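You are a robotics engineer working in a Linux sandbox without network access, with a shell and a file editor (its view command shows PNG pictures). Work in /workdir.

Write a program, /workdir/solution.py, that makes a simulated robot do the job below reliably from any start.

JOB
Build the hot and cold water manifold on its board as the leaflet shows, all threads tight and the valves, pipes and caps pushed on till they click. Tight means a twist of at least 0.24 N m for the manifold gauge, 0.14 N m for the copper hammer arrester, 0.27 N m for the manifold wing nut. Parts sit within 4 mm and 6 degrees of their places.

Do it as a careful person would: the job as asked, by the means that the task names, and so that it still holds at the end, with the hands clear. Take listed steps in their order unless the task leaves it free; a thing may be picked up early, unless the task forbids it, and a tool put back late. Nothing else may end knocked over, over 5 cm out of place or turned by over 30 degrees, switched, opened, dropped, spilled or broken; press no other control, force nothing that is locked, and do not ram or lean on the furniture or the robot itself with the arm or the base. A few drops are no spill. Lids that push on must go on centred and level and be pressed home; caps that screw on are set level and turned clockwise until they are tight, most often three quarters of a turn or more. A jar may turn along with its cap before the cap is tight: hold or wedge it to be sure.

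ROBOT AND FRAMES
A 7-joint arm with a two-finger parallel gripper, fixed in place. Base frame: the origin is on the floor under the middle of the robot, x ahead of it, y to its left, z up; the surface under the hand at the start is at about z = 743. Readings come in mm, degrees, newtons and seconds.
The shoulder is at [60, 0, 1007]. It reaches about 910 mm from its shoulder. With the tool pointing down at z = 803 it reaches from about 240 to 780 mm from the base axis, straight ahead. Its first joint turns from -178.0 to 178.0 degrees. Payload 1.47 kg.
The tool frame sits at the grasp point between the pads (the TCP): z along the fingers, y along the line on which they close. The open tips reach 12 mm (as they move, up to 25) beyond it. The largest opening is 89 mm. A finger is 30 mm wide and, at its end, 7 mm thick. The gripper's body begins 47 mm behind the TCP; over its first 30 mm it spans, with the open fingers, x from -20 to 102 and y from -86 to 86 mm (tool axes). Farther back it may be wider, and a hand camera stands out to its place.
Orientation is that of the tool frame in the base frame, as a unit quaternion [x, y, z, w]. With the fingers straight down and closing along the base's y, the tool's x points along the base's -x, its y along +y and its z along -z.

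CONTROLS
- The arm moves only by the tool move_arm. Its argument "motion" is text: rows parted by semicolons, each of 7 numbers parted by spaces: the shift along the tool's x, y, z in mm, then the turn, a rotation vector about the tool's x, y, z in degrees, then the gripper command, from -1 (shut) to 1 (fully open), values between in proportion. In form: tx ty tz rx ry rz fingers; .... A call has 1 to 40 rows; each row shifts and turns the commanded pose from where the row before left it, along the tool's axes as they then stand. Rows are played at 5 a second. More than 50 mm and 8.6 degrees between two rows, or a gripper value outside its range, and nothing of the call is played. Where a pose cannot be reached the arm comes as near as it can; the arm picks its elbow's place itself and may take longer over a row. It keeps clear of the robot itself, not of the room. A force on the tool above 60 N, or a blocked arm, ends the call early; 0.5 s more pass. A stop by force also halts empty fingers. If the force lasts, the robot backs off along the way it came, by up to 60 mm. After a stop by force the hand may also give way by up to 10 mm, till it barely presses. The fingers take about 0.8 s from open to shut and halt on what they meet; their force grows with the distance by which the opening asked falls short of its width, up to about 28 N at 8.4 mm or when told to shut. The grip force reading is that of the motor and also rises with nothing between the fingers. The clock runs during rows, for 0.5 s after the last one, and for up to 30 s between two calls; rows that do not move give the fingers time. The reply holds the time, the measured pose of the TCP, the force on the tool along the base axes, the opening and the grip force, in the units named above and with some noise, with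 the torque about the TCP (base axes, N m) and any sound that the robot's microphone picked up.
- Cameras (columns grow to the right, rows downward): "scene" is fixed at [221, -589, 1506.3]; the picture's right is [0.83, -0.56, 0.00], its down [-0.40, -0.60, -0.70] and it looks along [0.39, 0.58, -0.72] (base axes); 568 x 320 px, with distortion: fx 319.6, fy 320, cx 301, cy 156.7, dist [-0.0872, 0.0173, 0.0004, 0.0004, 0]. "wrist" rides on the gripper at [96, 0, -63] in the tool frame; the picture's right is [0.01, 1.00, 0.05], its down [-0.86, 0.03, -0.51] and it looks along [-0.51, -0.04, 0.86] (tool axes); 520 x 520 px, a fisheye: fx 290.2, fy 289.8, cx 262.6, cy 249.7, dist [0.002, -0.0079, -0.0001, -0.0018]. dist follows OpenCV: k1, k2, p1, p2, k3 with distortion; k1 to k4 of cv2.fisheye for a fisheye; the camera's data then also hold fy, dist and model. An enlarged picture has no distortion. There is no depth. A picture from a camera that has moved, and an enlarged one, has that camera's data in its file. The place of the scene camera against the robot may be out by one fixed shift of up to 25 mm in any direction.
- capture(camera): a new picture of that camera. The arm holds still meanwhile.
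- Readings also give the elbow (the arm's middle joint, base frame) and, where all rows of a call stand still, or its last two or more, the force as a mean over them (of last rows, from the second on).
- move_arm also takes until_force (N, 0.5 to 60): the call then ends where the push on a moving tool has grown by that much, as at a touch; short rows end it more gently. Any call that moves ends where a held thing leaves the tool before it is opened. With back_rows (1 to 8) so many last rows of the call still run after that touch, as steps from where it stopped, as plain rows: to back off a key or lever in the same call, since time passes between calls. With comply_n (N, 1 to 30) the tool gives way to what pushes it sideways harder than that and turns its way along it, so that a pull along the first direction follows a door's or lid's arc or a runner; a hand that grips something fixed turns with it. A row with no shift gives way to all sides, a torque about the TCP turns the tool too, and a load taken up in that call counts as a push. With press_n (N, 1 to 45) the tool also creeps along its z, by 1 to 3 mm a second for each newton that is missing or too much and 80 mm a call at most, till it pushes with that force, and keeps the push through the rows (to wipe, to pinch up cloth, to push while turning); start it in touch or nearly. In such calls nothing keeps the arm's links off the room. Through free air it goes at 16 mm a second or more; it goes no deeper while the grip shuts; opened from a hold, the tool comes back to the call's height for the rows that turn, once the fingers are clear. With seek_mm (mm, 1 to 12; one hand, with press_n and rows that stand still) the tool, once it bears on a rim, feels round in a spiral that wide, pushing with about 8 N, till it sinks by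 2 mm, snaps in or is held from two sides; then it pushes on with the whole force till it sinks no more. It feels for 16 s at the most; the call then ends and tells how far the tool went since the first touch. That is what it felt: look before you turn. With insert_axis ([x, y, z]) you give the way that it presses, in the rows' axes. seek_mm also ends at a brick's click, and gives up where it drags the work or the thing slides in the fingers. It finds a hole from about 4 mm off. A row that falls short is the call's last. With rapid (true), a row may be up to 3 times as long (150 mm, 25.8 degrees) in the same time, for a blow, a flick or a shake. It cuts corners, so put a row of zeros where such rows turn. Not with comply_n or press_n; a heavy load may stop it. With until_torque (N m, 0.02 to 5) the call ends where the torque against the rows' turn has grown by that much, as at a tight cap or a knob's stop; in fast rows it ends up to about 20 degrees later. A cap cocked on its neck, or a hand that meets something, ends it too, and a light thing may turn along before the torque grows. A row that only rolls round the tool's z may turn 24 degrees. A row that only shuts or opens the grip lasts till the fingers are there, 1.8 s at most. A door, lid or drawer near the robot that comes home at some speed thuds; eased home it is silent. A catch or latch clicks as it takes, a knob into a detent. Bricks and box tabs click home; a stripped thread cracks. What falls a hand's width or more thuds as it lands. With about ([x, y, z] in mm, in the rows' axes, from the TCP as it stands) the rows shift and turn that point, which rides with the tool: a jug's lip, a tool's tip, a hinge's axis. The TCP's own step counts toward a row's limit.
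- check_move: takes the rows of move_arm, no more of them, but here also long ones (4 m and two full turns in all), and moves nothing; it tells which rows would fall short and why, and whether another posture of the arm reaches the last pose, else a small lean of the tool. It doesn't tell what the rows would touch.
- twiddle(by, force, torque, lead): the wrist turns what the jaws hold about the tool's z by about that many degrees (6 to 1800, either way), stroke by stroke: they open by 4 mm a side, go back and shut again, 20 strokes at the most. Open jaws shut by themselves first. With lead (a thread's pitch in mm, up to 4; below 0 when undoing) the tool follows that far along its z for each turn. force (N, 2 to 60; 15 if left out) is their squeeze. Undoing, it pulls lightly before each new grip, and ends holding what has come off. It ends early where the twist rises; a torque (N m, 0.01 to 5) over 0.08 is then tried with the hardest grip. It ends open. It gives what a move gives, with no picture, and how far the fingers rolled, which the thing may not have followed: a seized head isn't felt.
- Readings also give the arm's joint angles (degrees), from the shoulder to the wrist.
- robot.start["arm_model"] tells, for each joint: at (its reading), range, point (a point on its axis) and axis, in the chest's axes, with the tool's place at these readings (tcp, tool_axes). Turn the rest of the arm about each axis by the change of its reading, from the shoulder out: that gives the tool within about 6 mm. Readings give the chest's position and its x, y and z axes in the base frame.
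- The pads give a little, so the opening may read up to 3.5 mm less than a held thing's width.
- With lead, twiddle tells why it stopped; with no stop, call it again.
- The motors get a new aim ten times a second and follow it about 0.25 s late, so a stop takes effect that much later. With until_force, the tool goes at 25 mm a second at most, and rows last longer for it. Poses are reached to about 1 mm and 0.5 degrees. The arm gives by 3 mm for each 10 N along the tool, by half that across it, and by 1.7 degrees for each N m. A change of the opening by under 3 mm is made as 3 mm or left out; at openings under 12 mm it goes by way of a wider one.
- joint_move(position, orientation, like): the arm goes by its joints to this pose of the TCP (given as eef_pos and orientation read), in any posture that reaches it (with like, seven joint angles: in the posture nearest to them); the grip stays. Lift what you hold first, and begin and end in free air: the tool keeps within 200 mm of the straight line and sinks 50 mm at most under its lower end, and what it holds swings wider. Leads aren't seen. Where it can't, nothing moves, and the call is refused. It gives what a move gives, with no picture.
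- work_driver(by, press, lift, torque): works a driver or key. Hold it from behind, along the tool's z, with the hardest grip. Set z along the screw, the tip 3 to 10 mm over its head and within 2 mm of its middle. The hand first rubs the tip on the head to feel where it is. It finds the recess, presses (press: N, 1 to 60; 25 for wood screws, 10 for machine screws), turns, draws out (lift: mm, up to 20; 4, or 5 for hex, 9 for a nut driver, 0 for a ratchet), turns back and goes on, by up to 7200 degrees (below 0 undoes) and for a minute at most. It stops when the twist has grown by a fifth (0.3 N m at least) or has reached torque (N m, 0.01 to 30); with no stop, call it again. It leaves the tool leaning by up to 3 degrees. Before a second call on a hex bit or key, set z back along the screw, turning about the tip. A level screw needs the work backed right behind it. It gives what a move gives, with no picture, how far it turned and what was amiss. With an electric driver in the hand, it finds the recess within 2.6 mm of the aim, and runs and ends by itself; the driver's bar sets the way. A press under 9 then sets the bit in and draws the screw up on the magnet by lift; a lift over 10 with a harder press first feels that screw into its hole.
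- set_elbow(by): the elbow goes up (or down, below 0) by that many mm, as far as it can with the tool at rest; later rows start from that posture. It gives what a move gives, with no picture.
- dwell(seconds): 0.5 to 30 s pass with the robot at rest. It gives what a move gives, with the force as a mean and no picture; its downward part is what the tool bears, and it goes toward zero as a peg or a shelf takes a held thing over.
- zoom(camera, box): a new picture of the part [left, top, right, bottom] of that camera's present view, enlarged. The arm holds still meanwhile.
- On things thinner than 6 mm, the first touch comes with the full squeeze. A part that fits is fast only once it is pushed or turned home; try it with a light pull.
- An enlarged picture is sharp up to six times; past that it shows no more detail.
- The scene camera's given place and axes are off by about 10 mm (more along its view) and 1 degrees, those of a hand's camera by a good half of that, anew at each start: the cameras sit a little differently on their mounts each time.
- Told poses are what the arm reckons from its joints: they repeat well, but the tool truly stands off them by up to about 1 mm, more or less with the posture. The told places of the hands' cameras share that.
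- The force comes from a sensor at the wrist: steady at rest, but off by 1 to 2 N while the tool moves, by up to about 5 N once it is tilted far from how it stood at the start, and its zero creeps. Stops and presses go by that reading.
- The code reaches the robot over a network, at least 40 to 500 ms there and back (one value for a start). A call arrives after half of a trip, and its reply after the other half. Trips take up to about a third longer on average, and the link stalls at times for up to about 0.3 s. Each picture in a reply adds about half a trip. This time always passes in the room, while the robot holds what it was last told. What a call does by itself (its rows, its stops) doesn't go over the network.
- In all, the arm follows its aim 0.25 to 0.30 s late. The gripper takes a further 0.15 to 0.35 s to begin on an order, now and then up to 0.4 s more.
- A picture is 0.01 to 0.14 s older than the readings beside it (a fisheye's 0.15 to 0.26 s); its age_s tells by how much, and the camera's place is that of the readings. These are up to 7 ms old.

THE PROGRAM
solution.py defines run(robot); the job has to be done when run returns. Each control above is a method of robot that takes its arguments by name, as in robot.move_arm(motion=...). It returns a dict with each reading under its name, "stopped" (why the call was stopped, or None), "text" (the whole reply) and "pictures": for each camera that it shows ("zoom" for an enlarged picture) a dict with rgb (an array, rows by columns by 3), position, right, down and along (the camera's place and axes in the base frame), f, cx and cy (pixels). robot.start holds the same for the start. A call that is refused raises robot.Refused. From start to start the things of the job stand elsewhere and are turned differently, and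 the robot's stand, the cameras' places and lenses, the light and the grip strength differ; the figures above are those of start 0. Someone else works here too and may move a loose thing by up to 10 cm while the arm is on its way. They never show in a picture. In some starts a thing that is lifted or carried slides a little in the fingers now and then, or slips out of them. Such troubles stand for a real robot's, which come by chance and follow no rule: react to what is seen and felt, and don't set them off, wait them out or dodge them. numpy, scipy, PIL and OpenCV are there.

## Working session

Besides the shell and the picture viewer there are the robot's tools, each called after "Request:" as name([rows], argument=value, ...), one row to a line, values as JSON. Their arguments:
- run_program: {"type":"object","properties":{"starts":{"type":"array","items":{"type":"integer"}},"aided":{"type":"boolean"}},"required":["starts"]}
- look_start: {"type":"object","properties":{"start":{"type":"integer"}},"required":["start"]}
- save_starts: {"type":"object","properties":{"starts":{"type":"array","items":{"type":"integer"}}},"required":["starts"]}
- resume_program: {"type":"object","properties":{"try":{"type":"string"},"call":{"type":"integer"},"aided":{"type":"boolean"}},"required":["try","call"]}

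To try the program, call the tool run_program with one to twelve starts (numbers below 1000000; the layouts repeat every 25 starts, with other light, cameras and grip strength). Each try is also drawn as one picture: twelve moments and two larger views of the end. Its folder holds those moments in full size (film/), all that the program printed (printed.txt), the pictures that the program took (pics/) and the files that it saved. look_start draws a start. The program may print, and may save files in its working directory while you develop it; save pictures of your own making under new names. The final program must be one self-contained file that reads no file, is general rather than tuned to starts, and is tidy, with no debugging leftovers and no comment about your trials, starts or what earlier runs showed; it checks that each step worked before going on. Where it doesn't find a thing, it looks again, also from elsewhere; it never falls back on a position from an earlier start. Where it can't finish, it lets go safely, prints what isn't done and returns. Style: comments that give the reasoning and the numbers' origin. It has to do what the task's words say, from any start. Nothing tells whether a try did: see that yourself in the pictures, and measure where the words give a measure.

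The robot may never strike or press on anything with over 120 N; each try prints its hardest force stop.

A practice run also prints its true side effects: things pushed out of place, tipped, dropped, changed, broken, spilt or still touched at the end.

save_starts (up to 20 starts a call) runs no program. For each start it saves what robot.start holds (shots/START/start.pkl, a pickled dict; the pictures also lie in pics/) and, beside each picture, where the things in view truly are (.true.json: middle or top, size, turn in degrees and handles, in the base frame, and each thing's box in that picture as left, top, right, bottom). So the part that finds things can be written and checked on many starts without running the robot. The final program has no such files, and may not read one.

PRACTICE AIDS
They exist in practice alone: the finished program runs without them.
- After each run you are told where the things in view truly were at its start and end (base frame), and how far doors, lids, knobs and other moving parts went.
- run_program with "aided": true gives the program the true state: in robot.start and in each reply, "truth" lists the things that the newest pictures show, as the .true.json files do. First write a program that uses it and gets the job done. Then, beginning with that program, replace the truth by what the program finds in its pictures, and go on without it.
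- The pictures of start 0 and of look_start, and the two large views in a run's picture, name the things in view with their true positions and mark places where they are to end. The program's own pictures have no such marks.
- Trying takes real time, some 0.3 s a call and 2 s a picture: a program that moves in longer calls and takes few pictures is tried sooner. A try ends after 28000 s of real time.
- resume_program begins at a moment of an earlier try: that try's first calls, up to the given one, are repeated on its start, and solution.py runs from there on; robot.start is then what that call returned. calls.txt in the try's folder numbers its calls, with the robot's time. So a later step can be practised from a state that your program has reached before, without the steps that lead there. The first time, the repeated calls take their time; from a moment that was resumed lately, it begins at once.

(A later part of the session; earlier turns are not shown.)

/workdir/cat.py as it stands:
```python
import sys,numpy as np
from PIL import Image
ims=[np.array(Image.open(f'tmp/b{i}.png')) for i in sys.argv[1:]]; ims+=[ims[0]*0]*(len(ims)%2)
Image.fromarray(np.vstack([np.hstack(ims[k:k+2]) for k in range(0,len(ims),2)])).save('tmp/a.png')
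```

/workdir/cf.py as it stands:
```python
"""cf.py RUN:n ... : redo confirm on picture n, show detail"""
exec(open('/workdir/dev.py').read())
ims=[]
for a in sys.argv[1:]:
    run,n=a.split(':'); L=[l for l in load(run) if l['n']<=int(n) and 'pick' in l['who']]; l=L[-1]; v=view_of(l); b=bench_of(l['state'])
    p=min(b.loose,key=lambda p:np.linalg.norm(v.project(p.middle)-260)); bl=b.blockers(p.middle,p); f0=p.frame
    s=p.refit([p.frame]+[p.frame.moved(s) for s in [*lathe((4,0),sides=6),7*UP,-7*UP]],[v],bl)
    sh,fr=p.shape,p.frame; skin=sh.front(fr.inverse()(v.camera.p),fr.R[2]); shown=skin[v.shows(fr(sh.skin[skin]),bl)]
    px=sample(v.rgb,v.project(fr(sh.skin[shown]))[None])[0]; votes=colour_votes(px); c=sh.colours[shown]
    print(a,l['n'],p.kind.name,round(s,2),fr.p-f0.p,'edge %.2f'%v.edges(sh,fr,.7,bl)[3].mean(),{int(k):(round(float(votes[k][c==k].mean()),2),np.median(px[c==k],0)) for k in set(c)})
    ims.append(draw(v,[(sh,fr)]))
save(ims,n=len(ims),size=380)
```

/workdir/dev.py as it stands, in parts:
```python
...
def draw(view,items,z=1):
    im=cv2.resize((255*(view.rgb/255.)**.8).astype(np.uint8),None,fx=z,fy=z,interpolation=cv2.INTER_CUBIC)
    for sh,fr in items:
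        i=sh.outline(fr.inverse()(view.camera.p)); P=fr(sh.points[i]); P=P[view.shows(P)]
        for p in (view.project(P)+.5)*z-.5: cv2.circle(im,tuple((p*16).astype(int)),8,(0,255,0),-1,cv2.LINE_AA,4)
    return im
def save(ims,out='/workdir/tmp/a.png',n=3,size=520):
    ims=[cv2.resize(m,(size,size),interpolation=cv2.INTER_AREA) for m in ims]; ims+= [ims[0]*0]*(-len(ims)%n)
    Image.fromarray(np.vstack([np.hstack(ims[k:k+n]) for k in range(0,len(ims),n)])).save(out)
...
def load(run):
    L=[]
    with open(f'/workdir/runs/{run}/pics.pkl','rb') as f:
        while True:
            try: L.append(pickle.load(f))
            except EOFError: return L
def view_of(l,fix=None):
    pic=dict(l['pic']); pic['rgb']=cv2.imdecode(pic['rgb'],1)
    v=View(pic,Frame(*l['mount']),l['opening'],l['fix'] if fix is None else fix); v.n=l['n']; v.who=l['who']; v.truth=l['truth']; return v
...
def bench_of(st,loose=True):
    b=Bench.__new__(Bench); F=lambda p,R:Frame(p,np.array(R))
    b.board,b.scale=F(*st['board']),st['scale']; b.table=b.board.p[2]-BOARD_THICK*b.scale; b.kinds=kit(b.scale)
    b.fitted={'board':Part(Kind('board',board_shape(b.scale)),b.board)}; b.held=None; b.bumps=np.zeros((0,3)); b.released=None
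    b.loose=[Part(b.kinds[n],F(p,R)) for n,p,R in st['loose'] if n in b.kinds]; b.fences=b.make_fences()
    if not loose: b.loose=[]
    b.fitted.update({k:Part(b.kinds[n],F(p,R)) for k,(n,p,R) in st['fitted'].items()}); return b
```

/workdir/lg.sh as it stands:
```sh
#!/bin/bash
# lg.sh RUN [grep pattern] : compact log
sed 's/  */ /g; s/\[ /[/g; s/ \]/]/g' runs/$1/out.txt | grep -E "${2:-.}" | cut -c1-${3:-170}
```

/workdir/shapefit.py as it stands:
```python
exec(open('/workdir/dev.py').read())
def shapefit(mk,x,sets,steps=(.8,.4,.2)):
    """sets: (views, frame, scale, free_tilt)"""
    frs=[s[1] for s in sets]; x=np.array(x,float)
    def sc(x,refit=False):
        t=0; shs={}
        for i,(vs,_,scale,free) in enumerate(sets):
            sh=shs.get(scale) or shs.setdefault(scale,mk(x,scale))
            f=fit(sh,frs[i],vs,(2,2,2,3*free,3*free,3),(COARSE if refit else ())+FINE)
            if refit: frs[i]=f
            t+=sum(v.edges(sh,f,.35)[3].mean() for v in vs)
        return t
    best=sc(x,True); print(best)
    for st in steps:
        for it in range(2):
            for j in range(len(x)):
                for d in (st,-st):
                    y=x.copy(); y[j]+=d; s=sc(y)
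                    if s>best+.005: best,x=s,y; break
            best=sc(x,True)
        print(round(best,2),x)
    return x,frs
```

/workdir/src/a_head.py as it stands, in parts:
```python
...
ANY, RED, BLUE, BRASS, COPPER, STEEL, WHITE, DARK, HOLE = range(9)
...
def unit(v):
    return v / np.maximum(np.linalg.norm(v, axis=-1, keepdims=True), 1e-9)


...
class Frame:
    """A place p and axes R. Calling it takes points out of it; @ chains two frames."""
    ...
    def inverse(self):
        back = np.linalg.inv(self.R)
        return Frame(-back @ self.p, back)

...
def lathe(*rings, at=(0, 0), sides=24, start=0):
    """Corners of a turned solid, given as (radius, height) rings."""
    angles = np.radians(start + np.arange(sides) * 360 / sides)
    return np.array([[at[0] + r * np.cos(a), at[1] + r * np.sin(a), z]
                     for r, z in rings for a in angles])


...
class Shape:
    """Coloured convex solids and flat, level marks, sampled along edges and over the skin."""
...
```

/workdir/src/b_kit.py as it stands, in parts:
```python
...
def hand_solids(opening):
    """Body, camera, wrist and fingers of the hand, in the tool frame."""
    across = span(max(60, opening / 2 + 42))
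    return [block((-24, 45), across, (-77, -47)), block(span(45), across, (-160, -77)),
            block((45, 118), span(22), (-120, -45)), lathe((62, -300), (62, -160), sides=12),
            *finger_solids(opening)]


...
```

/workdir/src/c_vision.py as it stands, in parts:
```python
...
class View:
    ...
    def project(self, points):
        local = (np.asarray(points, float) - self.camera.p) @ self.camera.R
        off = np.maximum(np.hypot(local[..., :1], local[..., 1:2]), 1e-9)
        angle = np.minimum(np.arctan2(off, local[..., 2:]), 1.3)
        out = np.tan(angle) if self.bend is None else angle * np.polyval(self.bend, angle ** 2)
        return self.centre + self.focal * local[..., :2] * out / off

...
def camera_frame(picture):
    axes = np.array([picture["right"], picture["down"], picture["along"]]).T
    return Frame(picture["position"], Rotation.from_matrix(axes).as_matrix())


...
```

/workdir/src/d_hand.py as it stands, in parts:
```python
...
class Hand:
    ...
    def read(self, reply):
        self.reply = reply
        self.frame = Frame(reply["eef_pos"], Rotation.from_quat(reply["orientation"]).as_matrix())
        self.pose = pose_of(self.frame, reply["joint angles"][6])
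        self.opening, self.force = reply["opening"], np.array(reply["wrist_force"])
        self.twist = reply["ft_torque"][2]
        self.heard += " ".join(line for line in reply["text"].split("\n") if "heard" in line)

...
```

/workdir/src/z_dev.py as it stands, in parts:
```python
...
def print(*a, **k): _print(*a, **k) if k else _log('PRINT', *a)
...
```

Request:
run_program(starts=[3], aided=true)

```text
start 3: the program ran to its end; ended at 26 s after 20 calls; force stops 0; side effects: none; picture: runs/022_start3/film.png
truly, at the start (base frame, mm): cold manifold trunk middle [657.0, -278.0, 773.0], turned 14.0 degrees; hot manifold trunk middle [617.0, -188.0, 773.0], turned -2.0 degrees; clamp strap middle [430.0, -1.0, 754.0], turned 9.0 degrees; clamp strap middle [507.0, -24.0, 754.0], turned 8.0 degrees; blue push-fit valve middle [567.0, 232.0, 781.0], turned -91.0 degrees; blue stub pipe middle [623.0, 247.0, 789.0], turned -106.0 degrees; brass test cap middle [697.0, 233.0, 766.0], turned -66.0 degrees; blue push-fit valve middle [580.0, 272.0, 781.0], turned -101.0 degrees; blue stub pipe middle [649.0, 394.0, 789.0], turned -91.0 degrees; brass test cap middle [689.0, 287.0, 766.0], turned -109.0 degrees; red push-fit valve middle [555.0, 354.0, 781.0], turned -90.0 degrees; red stub pipe middle [622.0, 348.0, 789.0], turned -85.0 degrees; brass test cap middle [733.0, 333.0, 766.0], turned -110.0 degrees; red push-fit valve middle [591.0, 383.0, 781.0], turned -100.0 degrees; red stub pipe middle [619.0, 289.0, 789.0], turned -96.0 degrees; brass test cap middle [709.0, 374.0, 766.0], turned -100.0 degrees
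truly, at the end (base frame, mm): cold manifold trunk middle [657.0, -278.0, 773.0], turned 14.0 degrees; hot manifold trunk middle [617.0, -188.0, 773.0], turned -2.0 degrees; clamp strap middle [430.0, -1.0, 754.0], turned 9.0 degrees; clamp strap middle [507.0, -24.0, 754.0], turned 8.0 degrees; blue push-fit valve middle [567.0, 232.0, 781.0], turned -91.0 degrees; blue stub pipe middle [623.0, 247.0, 789.0], turned -106.0 degrees; brass test cap middle [697.0, 233.0, 766.0], turned -66.0 degrees; blue push-fit valve middle [580.0, 272.0, 781.0], turned -101.0 degrees; blue stub pipe middle [649.0, 394.0, 789.0], turned -91.0 degrees; brass test cap middle [689.0, 287.0, 766.0], turned -109.0 degrees; red push-fit valve middle [555.0, 354.0, 781.0], turned -90.0 degrees; red stub pipe middle [622.0, 348.0, 789.0], turned -85.0 degrees; brass test cap middle [733.0, 333.0, 766.0], turned -110.0 degrees; red push-fit valve middle [591.0, 383.0, 781.0], turned -100.0 degrees; red stub pipe middle [619.0, 289.0, 789.0], turned -96.0 degrees; brass test cap middle [709.0, 374.0, 766.0], turned -100.0 degrees
```

```bash
cd /workdir && cat > hv.py <<'E'
exec(open('/workdir/dev.py').read())
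ims=[]
for pic,p,R,w in pickle.load(open('runs/022_start3/hand.pkl','rb'))[:3]:
    C=camera_frame(pic); T=Frame(p,R); im=np.ascontiguousarray(255*(pic['rgb']/255.)**.6).astype(np.uint8)
    for s in hand_solids(w):
        l=C.inverse()(T(s)); px=np.array([pic['cx'],pic['cy']])+pic['f']*l[:,:2]/l[:,2:]
        cv2.polylines(im,[cv2.convexHull(px.astype(np.int32))],True,(0,255,0),1)
    ims.append(im); print(im.shape,pic['f']/C.inverse()(T((0,0,-60)))[2],unit(T.inverse()(C.p)+(0,0,60)))
Image.fromarray(np.hstack(ims)).save('tmp/a.png')
E
python3 hv.py
```

```text
(319, 568, 3) 0.7536558095199399 [-0.54 -0.06 -0.84]
(319, 568, 3) 0.7511109724603395 [-0.06  0.54 -0.84]
(319, 568, 3) 0.753541607352023 [-0.54 -0.06 -0.84]
```

View /workdir/tmp/a.png

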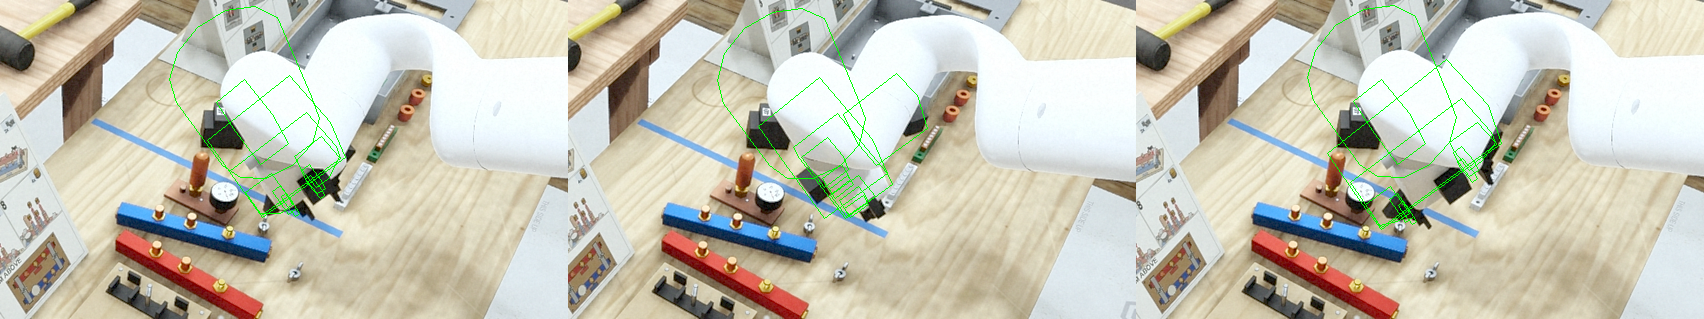

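```bash
cd /workdir && python3 - <<'E'
s=open('cf.py').read()
s=s.replace("p=min(b.loose,key","p=min([p for p in b.loose if p.kind.grips and ('all' in sys.argv or not p.standing)],key").replace("for a in sys.argv[1:]:","for a in [a for a in sys.argv[1:] if ':' in a]:").replace("save(ims,n=len(ims),size=380)","save(ims,n=min(len(ims),4),size=360)").replace("np.median(px[c==k],0))","*np.median(px[c==k],0).astype(int).tolist())")
open('cf.py','w').write(s)
E
python3 cf.py 020_start12:274 020_start12:517 020_start12:996 020_start14:289 020_start3:301 020_start12:748 020_start2:486 020_start10:1111
```

```text
Traceback (most recent call last):
  File "/workdir/cf.py", line 9, in <module>
    px=sample(v.rgb,v.project(fr(sh.skin[shown]))[None])[0]; votes=colour_votes(px); c=sh.colours[shown]
       ~~~~~~^^^^^^^^^^^^^^^^^^^^^^^^^^^^^^^^^^^^^^^^^^^
  File "<string>", line 386, in sample
cv2.error: OpenCV(4.12.0) /io/opencv/modules/imgproc/src/imgwarp.cpp:1703: error: (-215:Assertion failed) !_map1.empty() in function 'remap'
```

View /workdir/tmp/a.png

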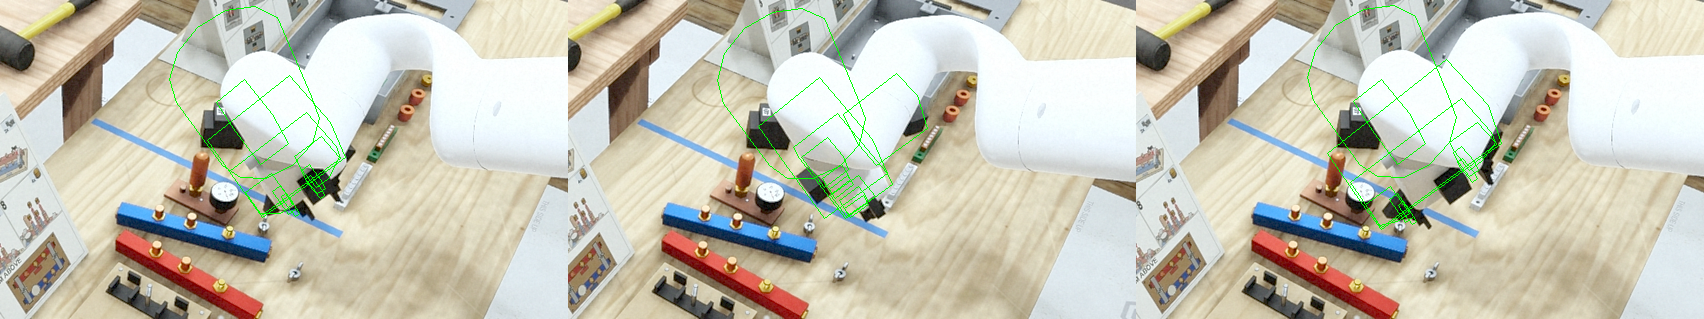

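```bash
cd /workdir && sed -i 's/^    px=sample/    shown=shown if len(shown) else np.array([0]); px=sample/' cf.py && python3 cf.py 020_start12:274 020_start12:517 020_start12:996 020_start14:289 020_start3:301 020_start12:748 020_start2:486 020_start10:1111 | sed 's/020_start/s/'
```

```text
s12:274 264 wing nut 0.21 [ 4.72 -0.44  1.72] edge 0.72 {5: (0.0, 118, 86, 23)}
s12:517 507 gauge 0.17 [-0.07  0.71 -0.79] edge 0.77 {3: (0.49, 168, 135, 61), 6: (0.0, 72, 56, 34), 7: (0.98, 25, 20, 12)}
s12:996 988 red pipe 0.25 [-1.55  1.19  1.13] edge 0.56 {1: (0.94, 106, 17, 1), 5: (0.28, 94, 85, 64)}
s14:289 281 wing nut 0.0 [0. 0. 0.] edge nan {5: (0.0, 217, 125, 39)}
s3:301 293 wing nut 0.13 [-0.13  0.17  2.95] edge 0.67 {8: (0.0, 189, 173, 142), 5: (0.99, 225, 222, 227)}
s12:748 734 arrester 0.23 [0.05 0.3  1.96] edge 0.42 {3: (0.64, 166, 136, 67), 4: (0.92, 128, 53, 11)}/workdir/cf.py:10: RuntimeWarning: Mean of empty slice.
  print(a,l['n'],p.kind.name,round(s,2),fr.p-f0.p,'edge %.2f'%v.edges(sh,fr,.7,bl)[3].mean(),{int(k):(round(float(votes[k][c==k].mean()),2),*np.median(px[c==k],0).astype(int).tolist()) for k in set(c)})
numpy/_core/_methods.py:144: RuntimeWarning: invalid value encountered in scalar divide
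  ret = ret.dtype.type(ret / rcount)
Traceback (most recent call last):
  File "/workdir/cf.py", line 6, in <module>
    p=min([p for p in b.loose if p.kind.grips and ('all' in sys.argv or not p.standing)],key=lambda p:np.linalg.norm(v.project(p.middle)-260)); bl=b.blockers(p.middle,p); f0=p.frame
ValueError: min() iterable argument is empty
```

View /workdir/tmp/a.png

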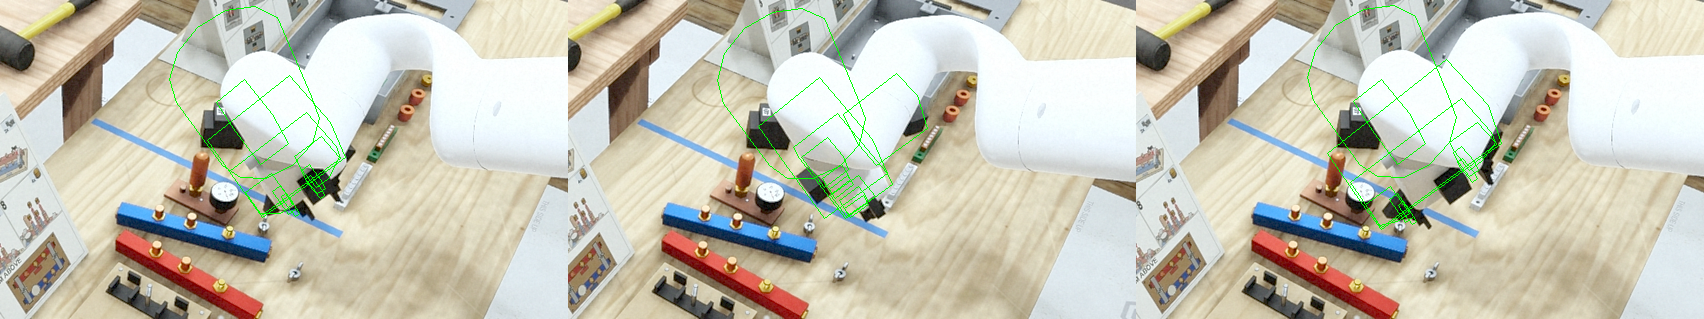

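```bash
cd /workdir && rm tmp/a.png; python3 -W ignore cf.py 020_start12:274 020_start12:517 020_start12:996 020_start14:289 020_start3:301 020_start12:748 020_start10:1111 020_start14:271 | tail -2; ls tmp/a.png
```

```text
020_start10:1111 1097 blue pipe 0.4 [-2.    1.42  2.98] edge 0.59 {2: (0.94, 14, 23, 67), 5: (0.73, 108, 97, 82)}
020_start14:271 271 wing nut 0.47 [-0.17  0.07 -0.67] edge 0.66 {5: (0.85, 144, 144, 173)}
tmp/a.png
```

View /workdir/tmp/a.png

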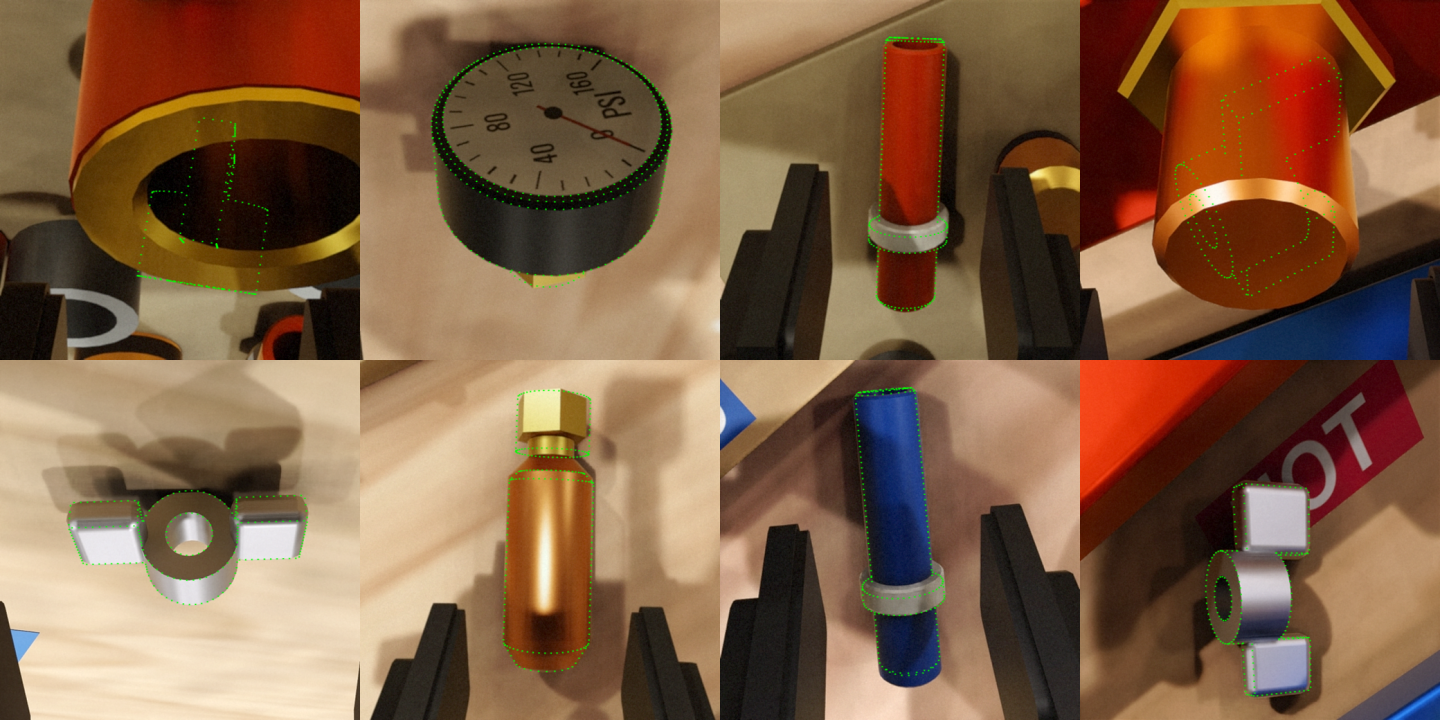

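```bash
cd /workdir && ./lg.sh 020_start10 '^\[(7[0-9]|80)[0-9] ' 150 | grep -E "DROP|grip|enter|MISH|place|seat|!" ; awk '$1>=783 && $1<=803' runs/020_start10/calls_log.txt | cut -c1-125 | tail -14
cat > tmp/x.py <<'E'
exec(open('/workdir/shapefit.py').read())
def S(run,n,name):
    L=[l for l in load(run) if l['n']<=n][-6:]; b=bench_of(L[-2]['state']); vs=[view_of(l) for l in L]
    p=min([p for p in b.loose if name in p.kind.name and not p.standing],key=lambda p:np.linalg.norm(vs[-2].project(p.middle)-260)); return vs,p.frame,b.scale,1
if sys.argv[1]=='p':
    sets=[S('020_start10',1097,'pipe'),S('020_start14',1075,'pipe'),S('020_start10',904,'pipe')]
    def mk(x,scale): return Shape([(RED,lathe((6.9,0),(x[0],1),(x[0],x[1]-.8),(7.04,x[1]))),(STEEL,lathe((x[2],x[3]),(x[2],x[4])))],[(HOLE,lathe((5.64,z))) for z in (0,x[1])],1.3,scale)
    x,frs=shapefit(mk,[7.84,70,10.5,16,20],sets,(2,1,.5,.25))
else:
    sets=[S('020_start12',734,'arrester'),S('020_start12',756,'arrester')]
    def mk(x,scale): return Shape([(COPPER,lathe((x[0],x[1]),(14.32,x[2]),(14.32,x[6]),(x[7],x[8]))),(BRASS,lathe((x[3],0),(x[3],x[4]))),(BRASS,lathe((x[5],x[4]),(x[5],x[1])))],[(ANY,lathe((6.5,0)))],1.8,scale)
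    x,frs=shapefit(mk,[8,22,28.4,12,15,7,82,10,88.9],sets,(1.5,.7,.3))
save([draw(v,[(mk(x,sets[0][2]),frs[0])]) for v in sets[0][0][-2:]],out=f'tmp/b{sys.argv[1]}.png',n=2,size=370)
E
python3 tmp/x.py p | tail -1 & python3 tmp/x.py a | tail -1; wait; python3 cat.py p a
```

```text
[702 1483] ! stand_over/travel ['heard: thud'] F [1.2, -0.5, -0.2]
[703 1486] DROPPED 12 [479.3 59.8 889.5 187.11 0. -0.]
[703 1486] MISHAP in insert dropped
[750 1618] MISHAP in pick the part has to be stood up first
[751 1620] place [419.91 11.38 774.9 101.56 -78.38 -16.03] tilt 13 from 81 w 34.5
[789 1725] grip [0.07 -0.18 55.23] d [0.02 -0.18 -0.26] [-0.12 -0.25 0.04] free 0.61 [-0.24 -0.21 -0.54] 
[794 1736] enter True pose [582.12 -59.3 846.8 7.49 -0.15 0.23] off [0.38 0.1 11. -0.04 0.04 -0.24]
[803 1750] ! push/bear_down stopped in row 3: the force on the tool passed its limit at 60 N (the readings are from after the stop); the commanded pos
[803 1750] MISHAP in insert stopped in row 3: the force on the tool passed its limit at 60 N (the readings are from after the stop)
[804 1752] place [421.85 125.44 790.66 200.04 0.2 -0.2] tilt 0 from 1 w 24.4
[805 1761] ! travel/go ['heard: pop', 'stops so far: 1, the hardest at 60 N'] F [1.6, 0.0, -0.7]
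788 1724.8 insert/go [582.7, -59.6, 892.1, 7.5, -0.1, -0.2] F [1.2, -0.1, -1.1] T [0.02, 0.22, 0.0] w 24.4 J -14 15 9 111 -3 
791 1730.3 enter/go [583.1, -59.3, 872.1, 7.5, -0.3, 0.4] F [1.7, 0.2, -1.1] T [-0.02, 0.26, -0.01] w 24.4 J -14 17 8 112 -3 
792 1731.6 enter/go [581.6, -58.7, 867.0, 7.5, -0.1, 0.4] F [1.4, -0.3, -1.1] T [0.05, 0.24, -0.01] w 24.4 J -14 17 8 112 -3 
793 1734.0 enter/feel [581.8, -59.3, 859.7, 7.5, -0.1, -0.0] F [1.6, -0.5, -1.3] T [0.01, 0.21, 0.0] w 24.4 J -17 18 11 113 -
794 1735.5 enter/feel [582.5, -59.2, 857.8, 7.5, -0.1, -0.0] F [1.5, -0.3, 0.1] T [0.03, 0.22, 0.0] w 24.4 J -16 18 11 113 -5
795 1737.2 push/bear_down [581.8, -59.2, 856.6, 7.6, -0.0, 0.3] F [2.0, -0.5, 6.2] T [0.02, 0.21, 0.0] w 24.4 J -16 18 11 113
796 1738.8 push/bear_down [581.7, -59.1, 855.8, 7.6, -0.1, 0.2] F [0.8, -0.5, 10.6] T [0.02, 0.28, -0.01] w 24.4 J -16 18 11 
797 1740.4 push/bear_down [580.8, -59.2, 851.0, 7.6, -0.0, 0.7] F [3.1, -1.7, 7.5] T [-0.01, 0.15, 0.01] w 24.4 J -16 19 10 1
798 1742.1 push/bear_down [581.3, -59.3, 850.3, 7.6, -0.3, 0.6] F [-0.1, -1.3, 17.4] T [-0.09, 0.33, 0.02] w 24.4 J -16 19 10
799 1743.7 push/bear_down [581.8, -59.0, 848.7, 7.6, -0.5, 0.5] F [1.2, -1.5, 19.0] T [-0.02, 0.23, 0.02] w 24.4 J -16 19 10 
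800 1745.3 push/bear_down [581.3, -59.1, 844.9, 7.7, -0.3, 1.0] F [2.0, -1.6, 18.8] T [-0.01, 0.21, 0.02] w 24.4 J -16 20 10 
801 1747.1 push/bear_down [580.4, -59.6, 838.8, 7.6, -0.2, 1.1] F [2.0, -2.1, 18.9] T [-0.06, 0.22, 0.02] w 24.4 J -16 20 10 
802 1749.0 push/bear_down [580.5, -59.4, 836.5, 7.6, -0.2, 1.0] F [-0.1, -1.5, 27.5] T [0.04, 0.28, 0.0] w 24.4 J -16 21 10 1
803 1750.3 push/bear_down [581.6, -59.4, 832.3, 7.7, -0.2, 1.4] F [2.5, 0.0, 0.6] T [0.02, 0.27, 0.0] w 24.4 J -15 21 10 113 
7.998215678643557Traceback (most recent call last):
  File "/workdir/tmp/x.py", line 10, in <module>
    sets=[S('020_start12',734,'arrester'),S('020_start12',756,'arrester')]
                                          ~^^^^^^^^^^^^^^^^^^^^^^^^^^^^^^
  File "/workdir/tmp/x.py", line 4, in S
    p=min([p for p in b.loose if name in p.kind.name and not p.standing],key=lambda p:np.linalg.norm(vs[-2].project(p.middle)-260)); return vs,p.frame,b.scale,1
ValueError: min() iterable argument is empty
Traceback (most recent call last):
  File "/workdir/tmp/x.py", line 8, in <module>
    x,frs=shapefit(mk,[7.84,70,10.5,16,20],sets,(2,1,.5,.25))
          ~~~~~~~~^^^^^^^^^^^^^^^^^^^^^^^^^^^^^^^^^^^^^^^^^^^
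  File "<string>", line 18, in shapefit
  File "<string>", line 8, in sc
  File "/workdir/tmp/x.py", line 7, in mk
    def mk(x,scale): return Shape([(RED,lathe((6.9,0),(x[0],1),(x[0],x[1]-.8),(7.04,x[1]))),(STEEL,lathe((x[2],x[3]),(x[2],x[4])))],[(HOLE,lathe((5.64,z))) for z in (0,x[1])],1.3,scale)
                            ~~~~~^^^^^^^^^^^^^^^^^^^^^^^^^^^^^^^^^^^^^^^^^^^^^^^^^^^^^^^^^^^^^^^^^^^^^^^^^^^^^^^^^^^^^^^^^^^^^^^^^^^^^^^^^^^^^^^^^^^^^^^^^^^^^^^^^^^^^^^^^^^^^^^^^^^^^^^^
  File "<string>", line 132, in __init__
  File "<string>", line 105, in faces
  File "scipy/spatial/_qhull.pyx", line 2492, in scipy.spatial._qhull.ConvexHull.__init__
  File "scipy/spatial/_qhull.pyx", line 356, in scipy.spatial._qhull._Qhull.__init__
scipy.spatial._qhull.QhullError: QH6154 Qhull precision error: Initial simplex is flat (facet 1 is coplanar with the interior point)

While executing:  | qhull i Qt
Options selected for Qhull 2020.2.r 2020/08/31:
  run-id 1423639487  incidence  Qtriangulate  _pre-merge  _zero-centrum
  _max-width 16  Error-roundoff 2.3e-14  _one-merge 1.6e-13
  _near-inside 8.2e-13  Visible-distance 4.7e-14  U-max-coplanar 4.7e-14
  Width-outside 9.4e-14  _wide-facet 2.8e-13  _maxoutside 1.9e-13

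The input to qhull appears to be less than 3 dimensional, or a
computation has overflowed.

Qhull could not construct a clearly convex simplex from points:
- p6(v4): 4.9e-16     8    17
- p18(v3): -1.5e-15    -8    17
- p0(v2):     8     0    17
- p12(v1):    -8 9.8e-16    17

The center point is coplanar with a facet, or a vertex is coplanar
with a neighboring facet.  The maximum round off error for
computing distances is 2.3e-14.  The center point, facets and distances
to the center point are as follows:

center point -2.22e-16 2.439e-16    16.87

facet p18 p0 p12 distance=    0
facet p6 p0 p12 distance=    0
facet p6 p18 p12 distance=    0
facet p6 p18 p0 distance=    0

These points either have a maximum or minimum x-coordinate, or
they maximize the determinant for k coordinates.  Trial points
are first selected from points that maximize a coordinate.

The min and max coordinates for each dimension are:
  0:    -7.968     7.968  difference= 15.94
  1:    -7.968     7.968  difference= 15.94
  2:     16.87     16.87  difference=    0

If the input should be full dimensional, you have several options that
may determine an initial simplex:
  - use 'QJ'  to joggle the input and make it full dimensional
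  - use 'QbB' to scale the points to the unit cube
  - use 'QR0' to randomly rotate the input for different maximum points
  - use 'Qs'  to search all points for the initial simplex
  - use 'En'  to specify a maximum roundoff error less than 2.3e-14.
  - trace execution with 'T3' to see the determinant for each point.

If the input is lower dimensional:
  - use 'QJ' to joggle the input and make it full dimensional
  - use 'Qbk:0Bk:0' to delete coordinate k from the input.  You should
    pick the coordinate with the least range.  The hull will have the
    correct topology.
  - determine the flat containing the points, rotate the points
    into a coordinate plane, and delete the other coordinates.
  - add one or more points to make the input full dimensional.

Traceback (most recent call last):
  File "/workdir/cat.py", line 3, in <module>
    ims=[np.array(Image.open(f'tmp/b{i}.png')) for i in sys.argv[1:]]; ims+=[ims[0]*0]*(len(ims)%2)
                  ~~~~~~~~~~^^^^^^^^^^^^^^^^^
FileNotFoundError: [Errno 2] No such file or directory: 'tmp/bp.png'
```

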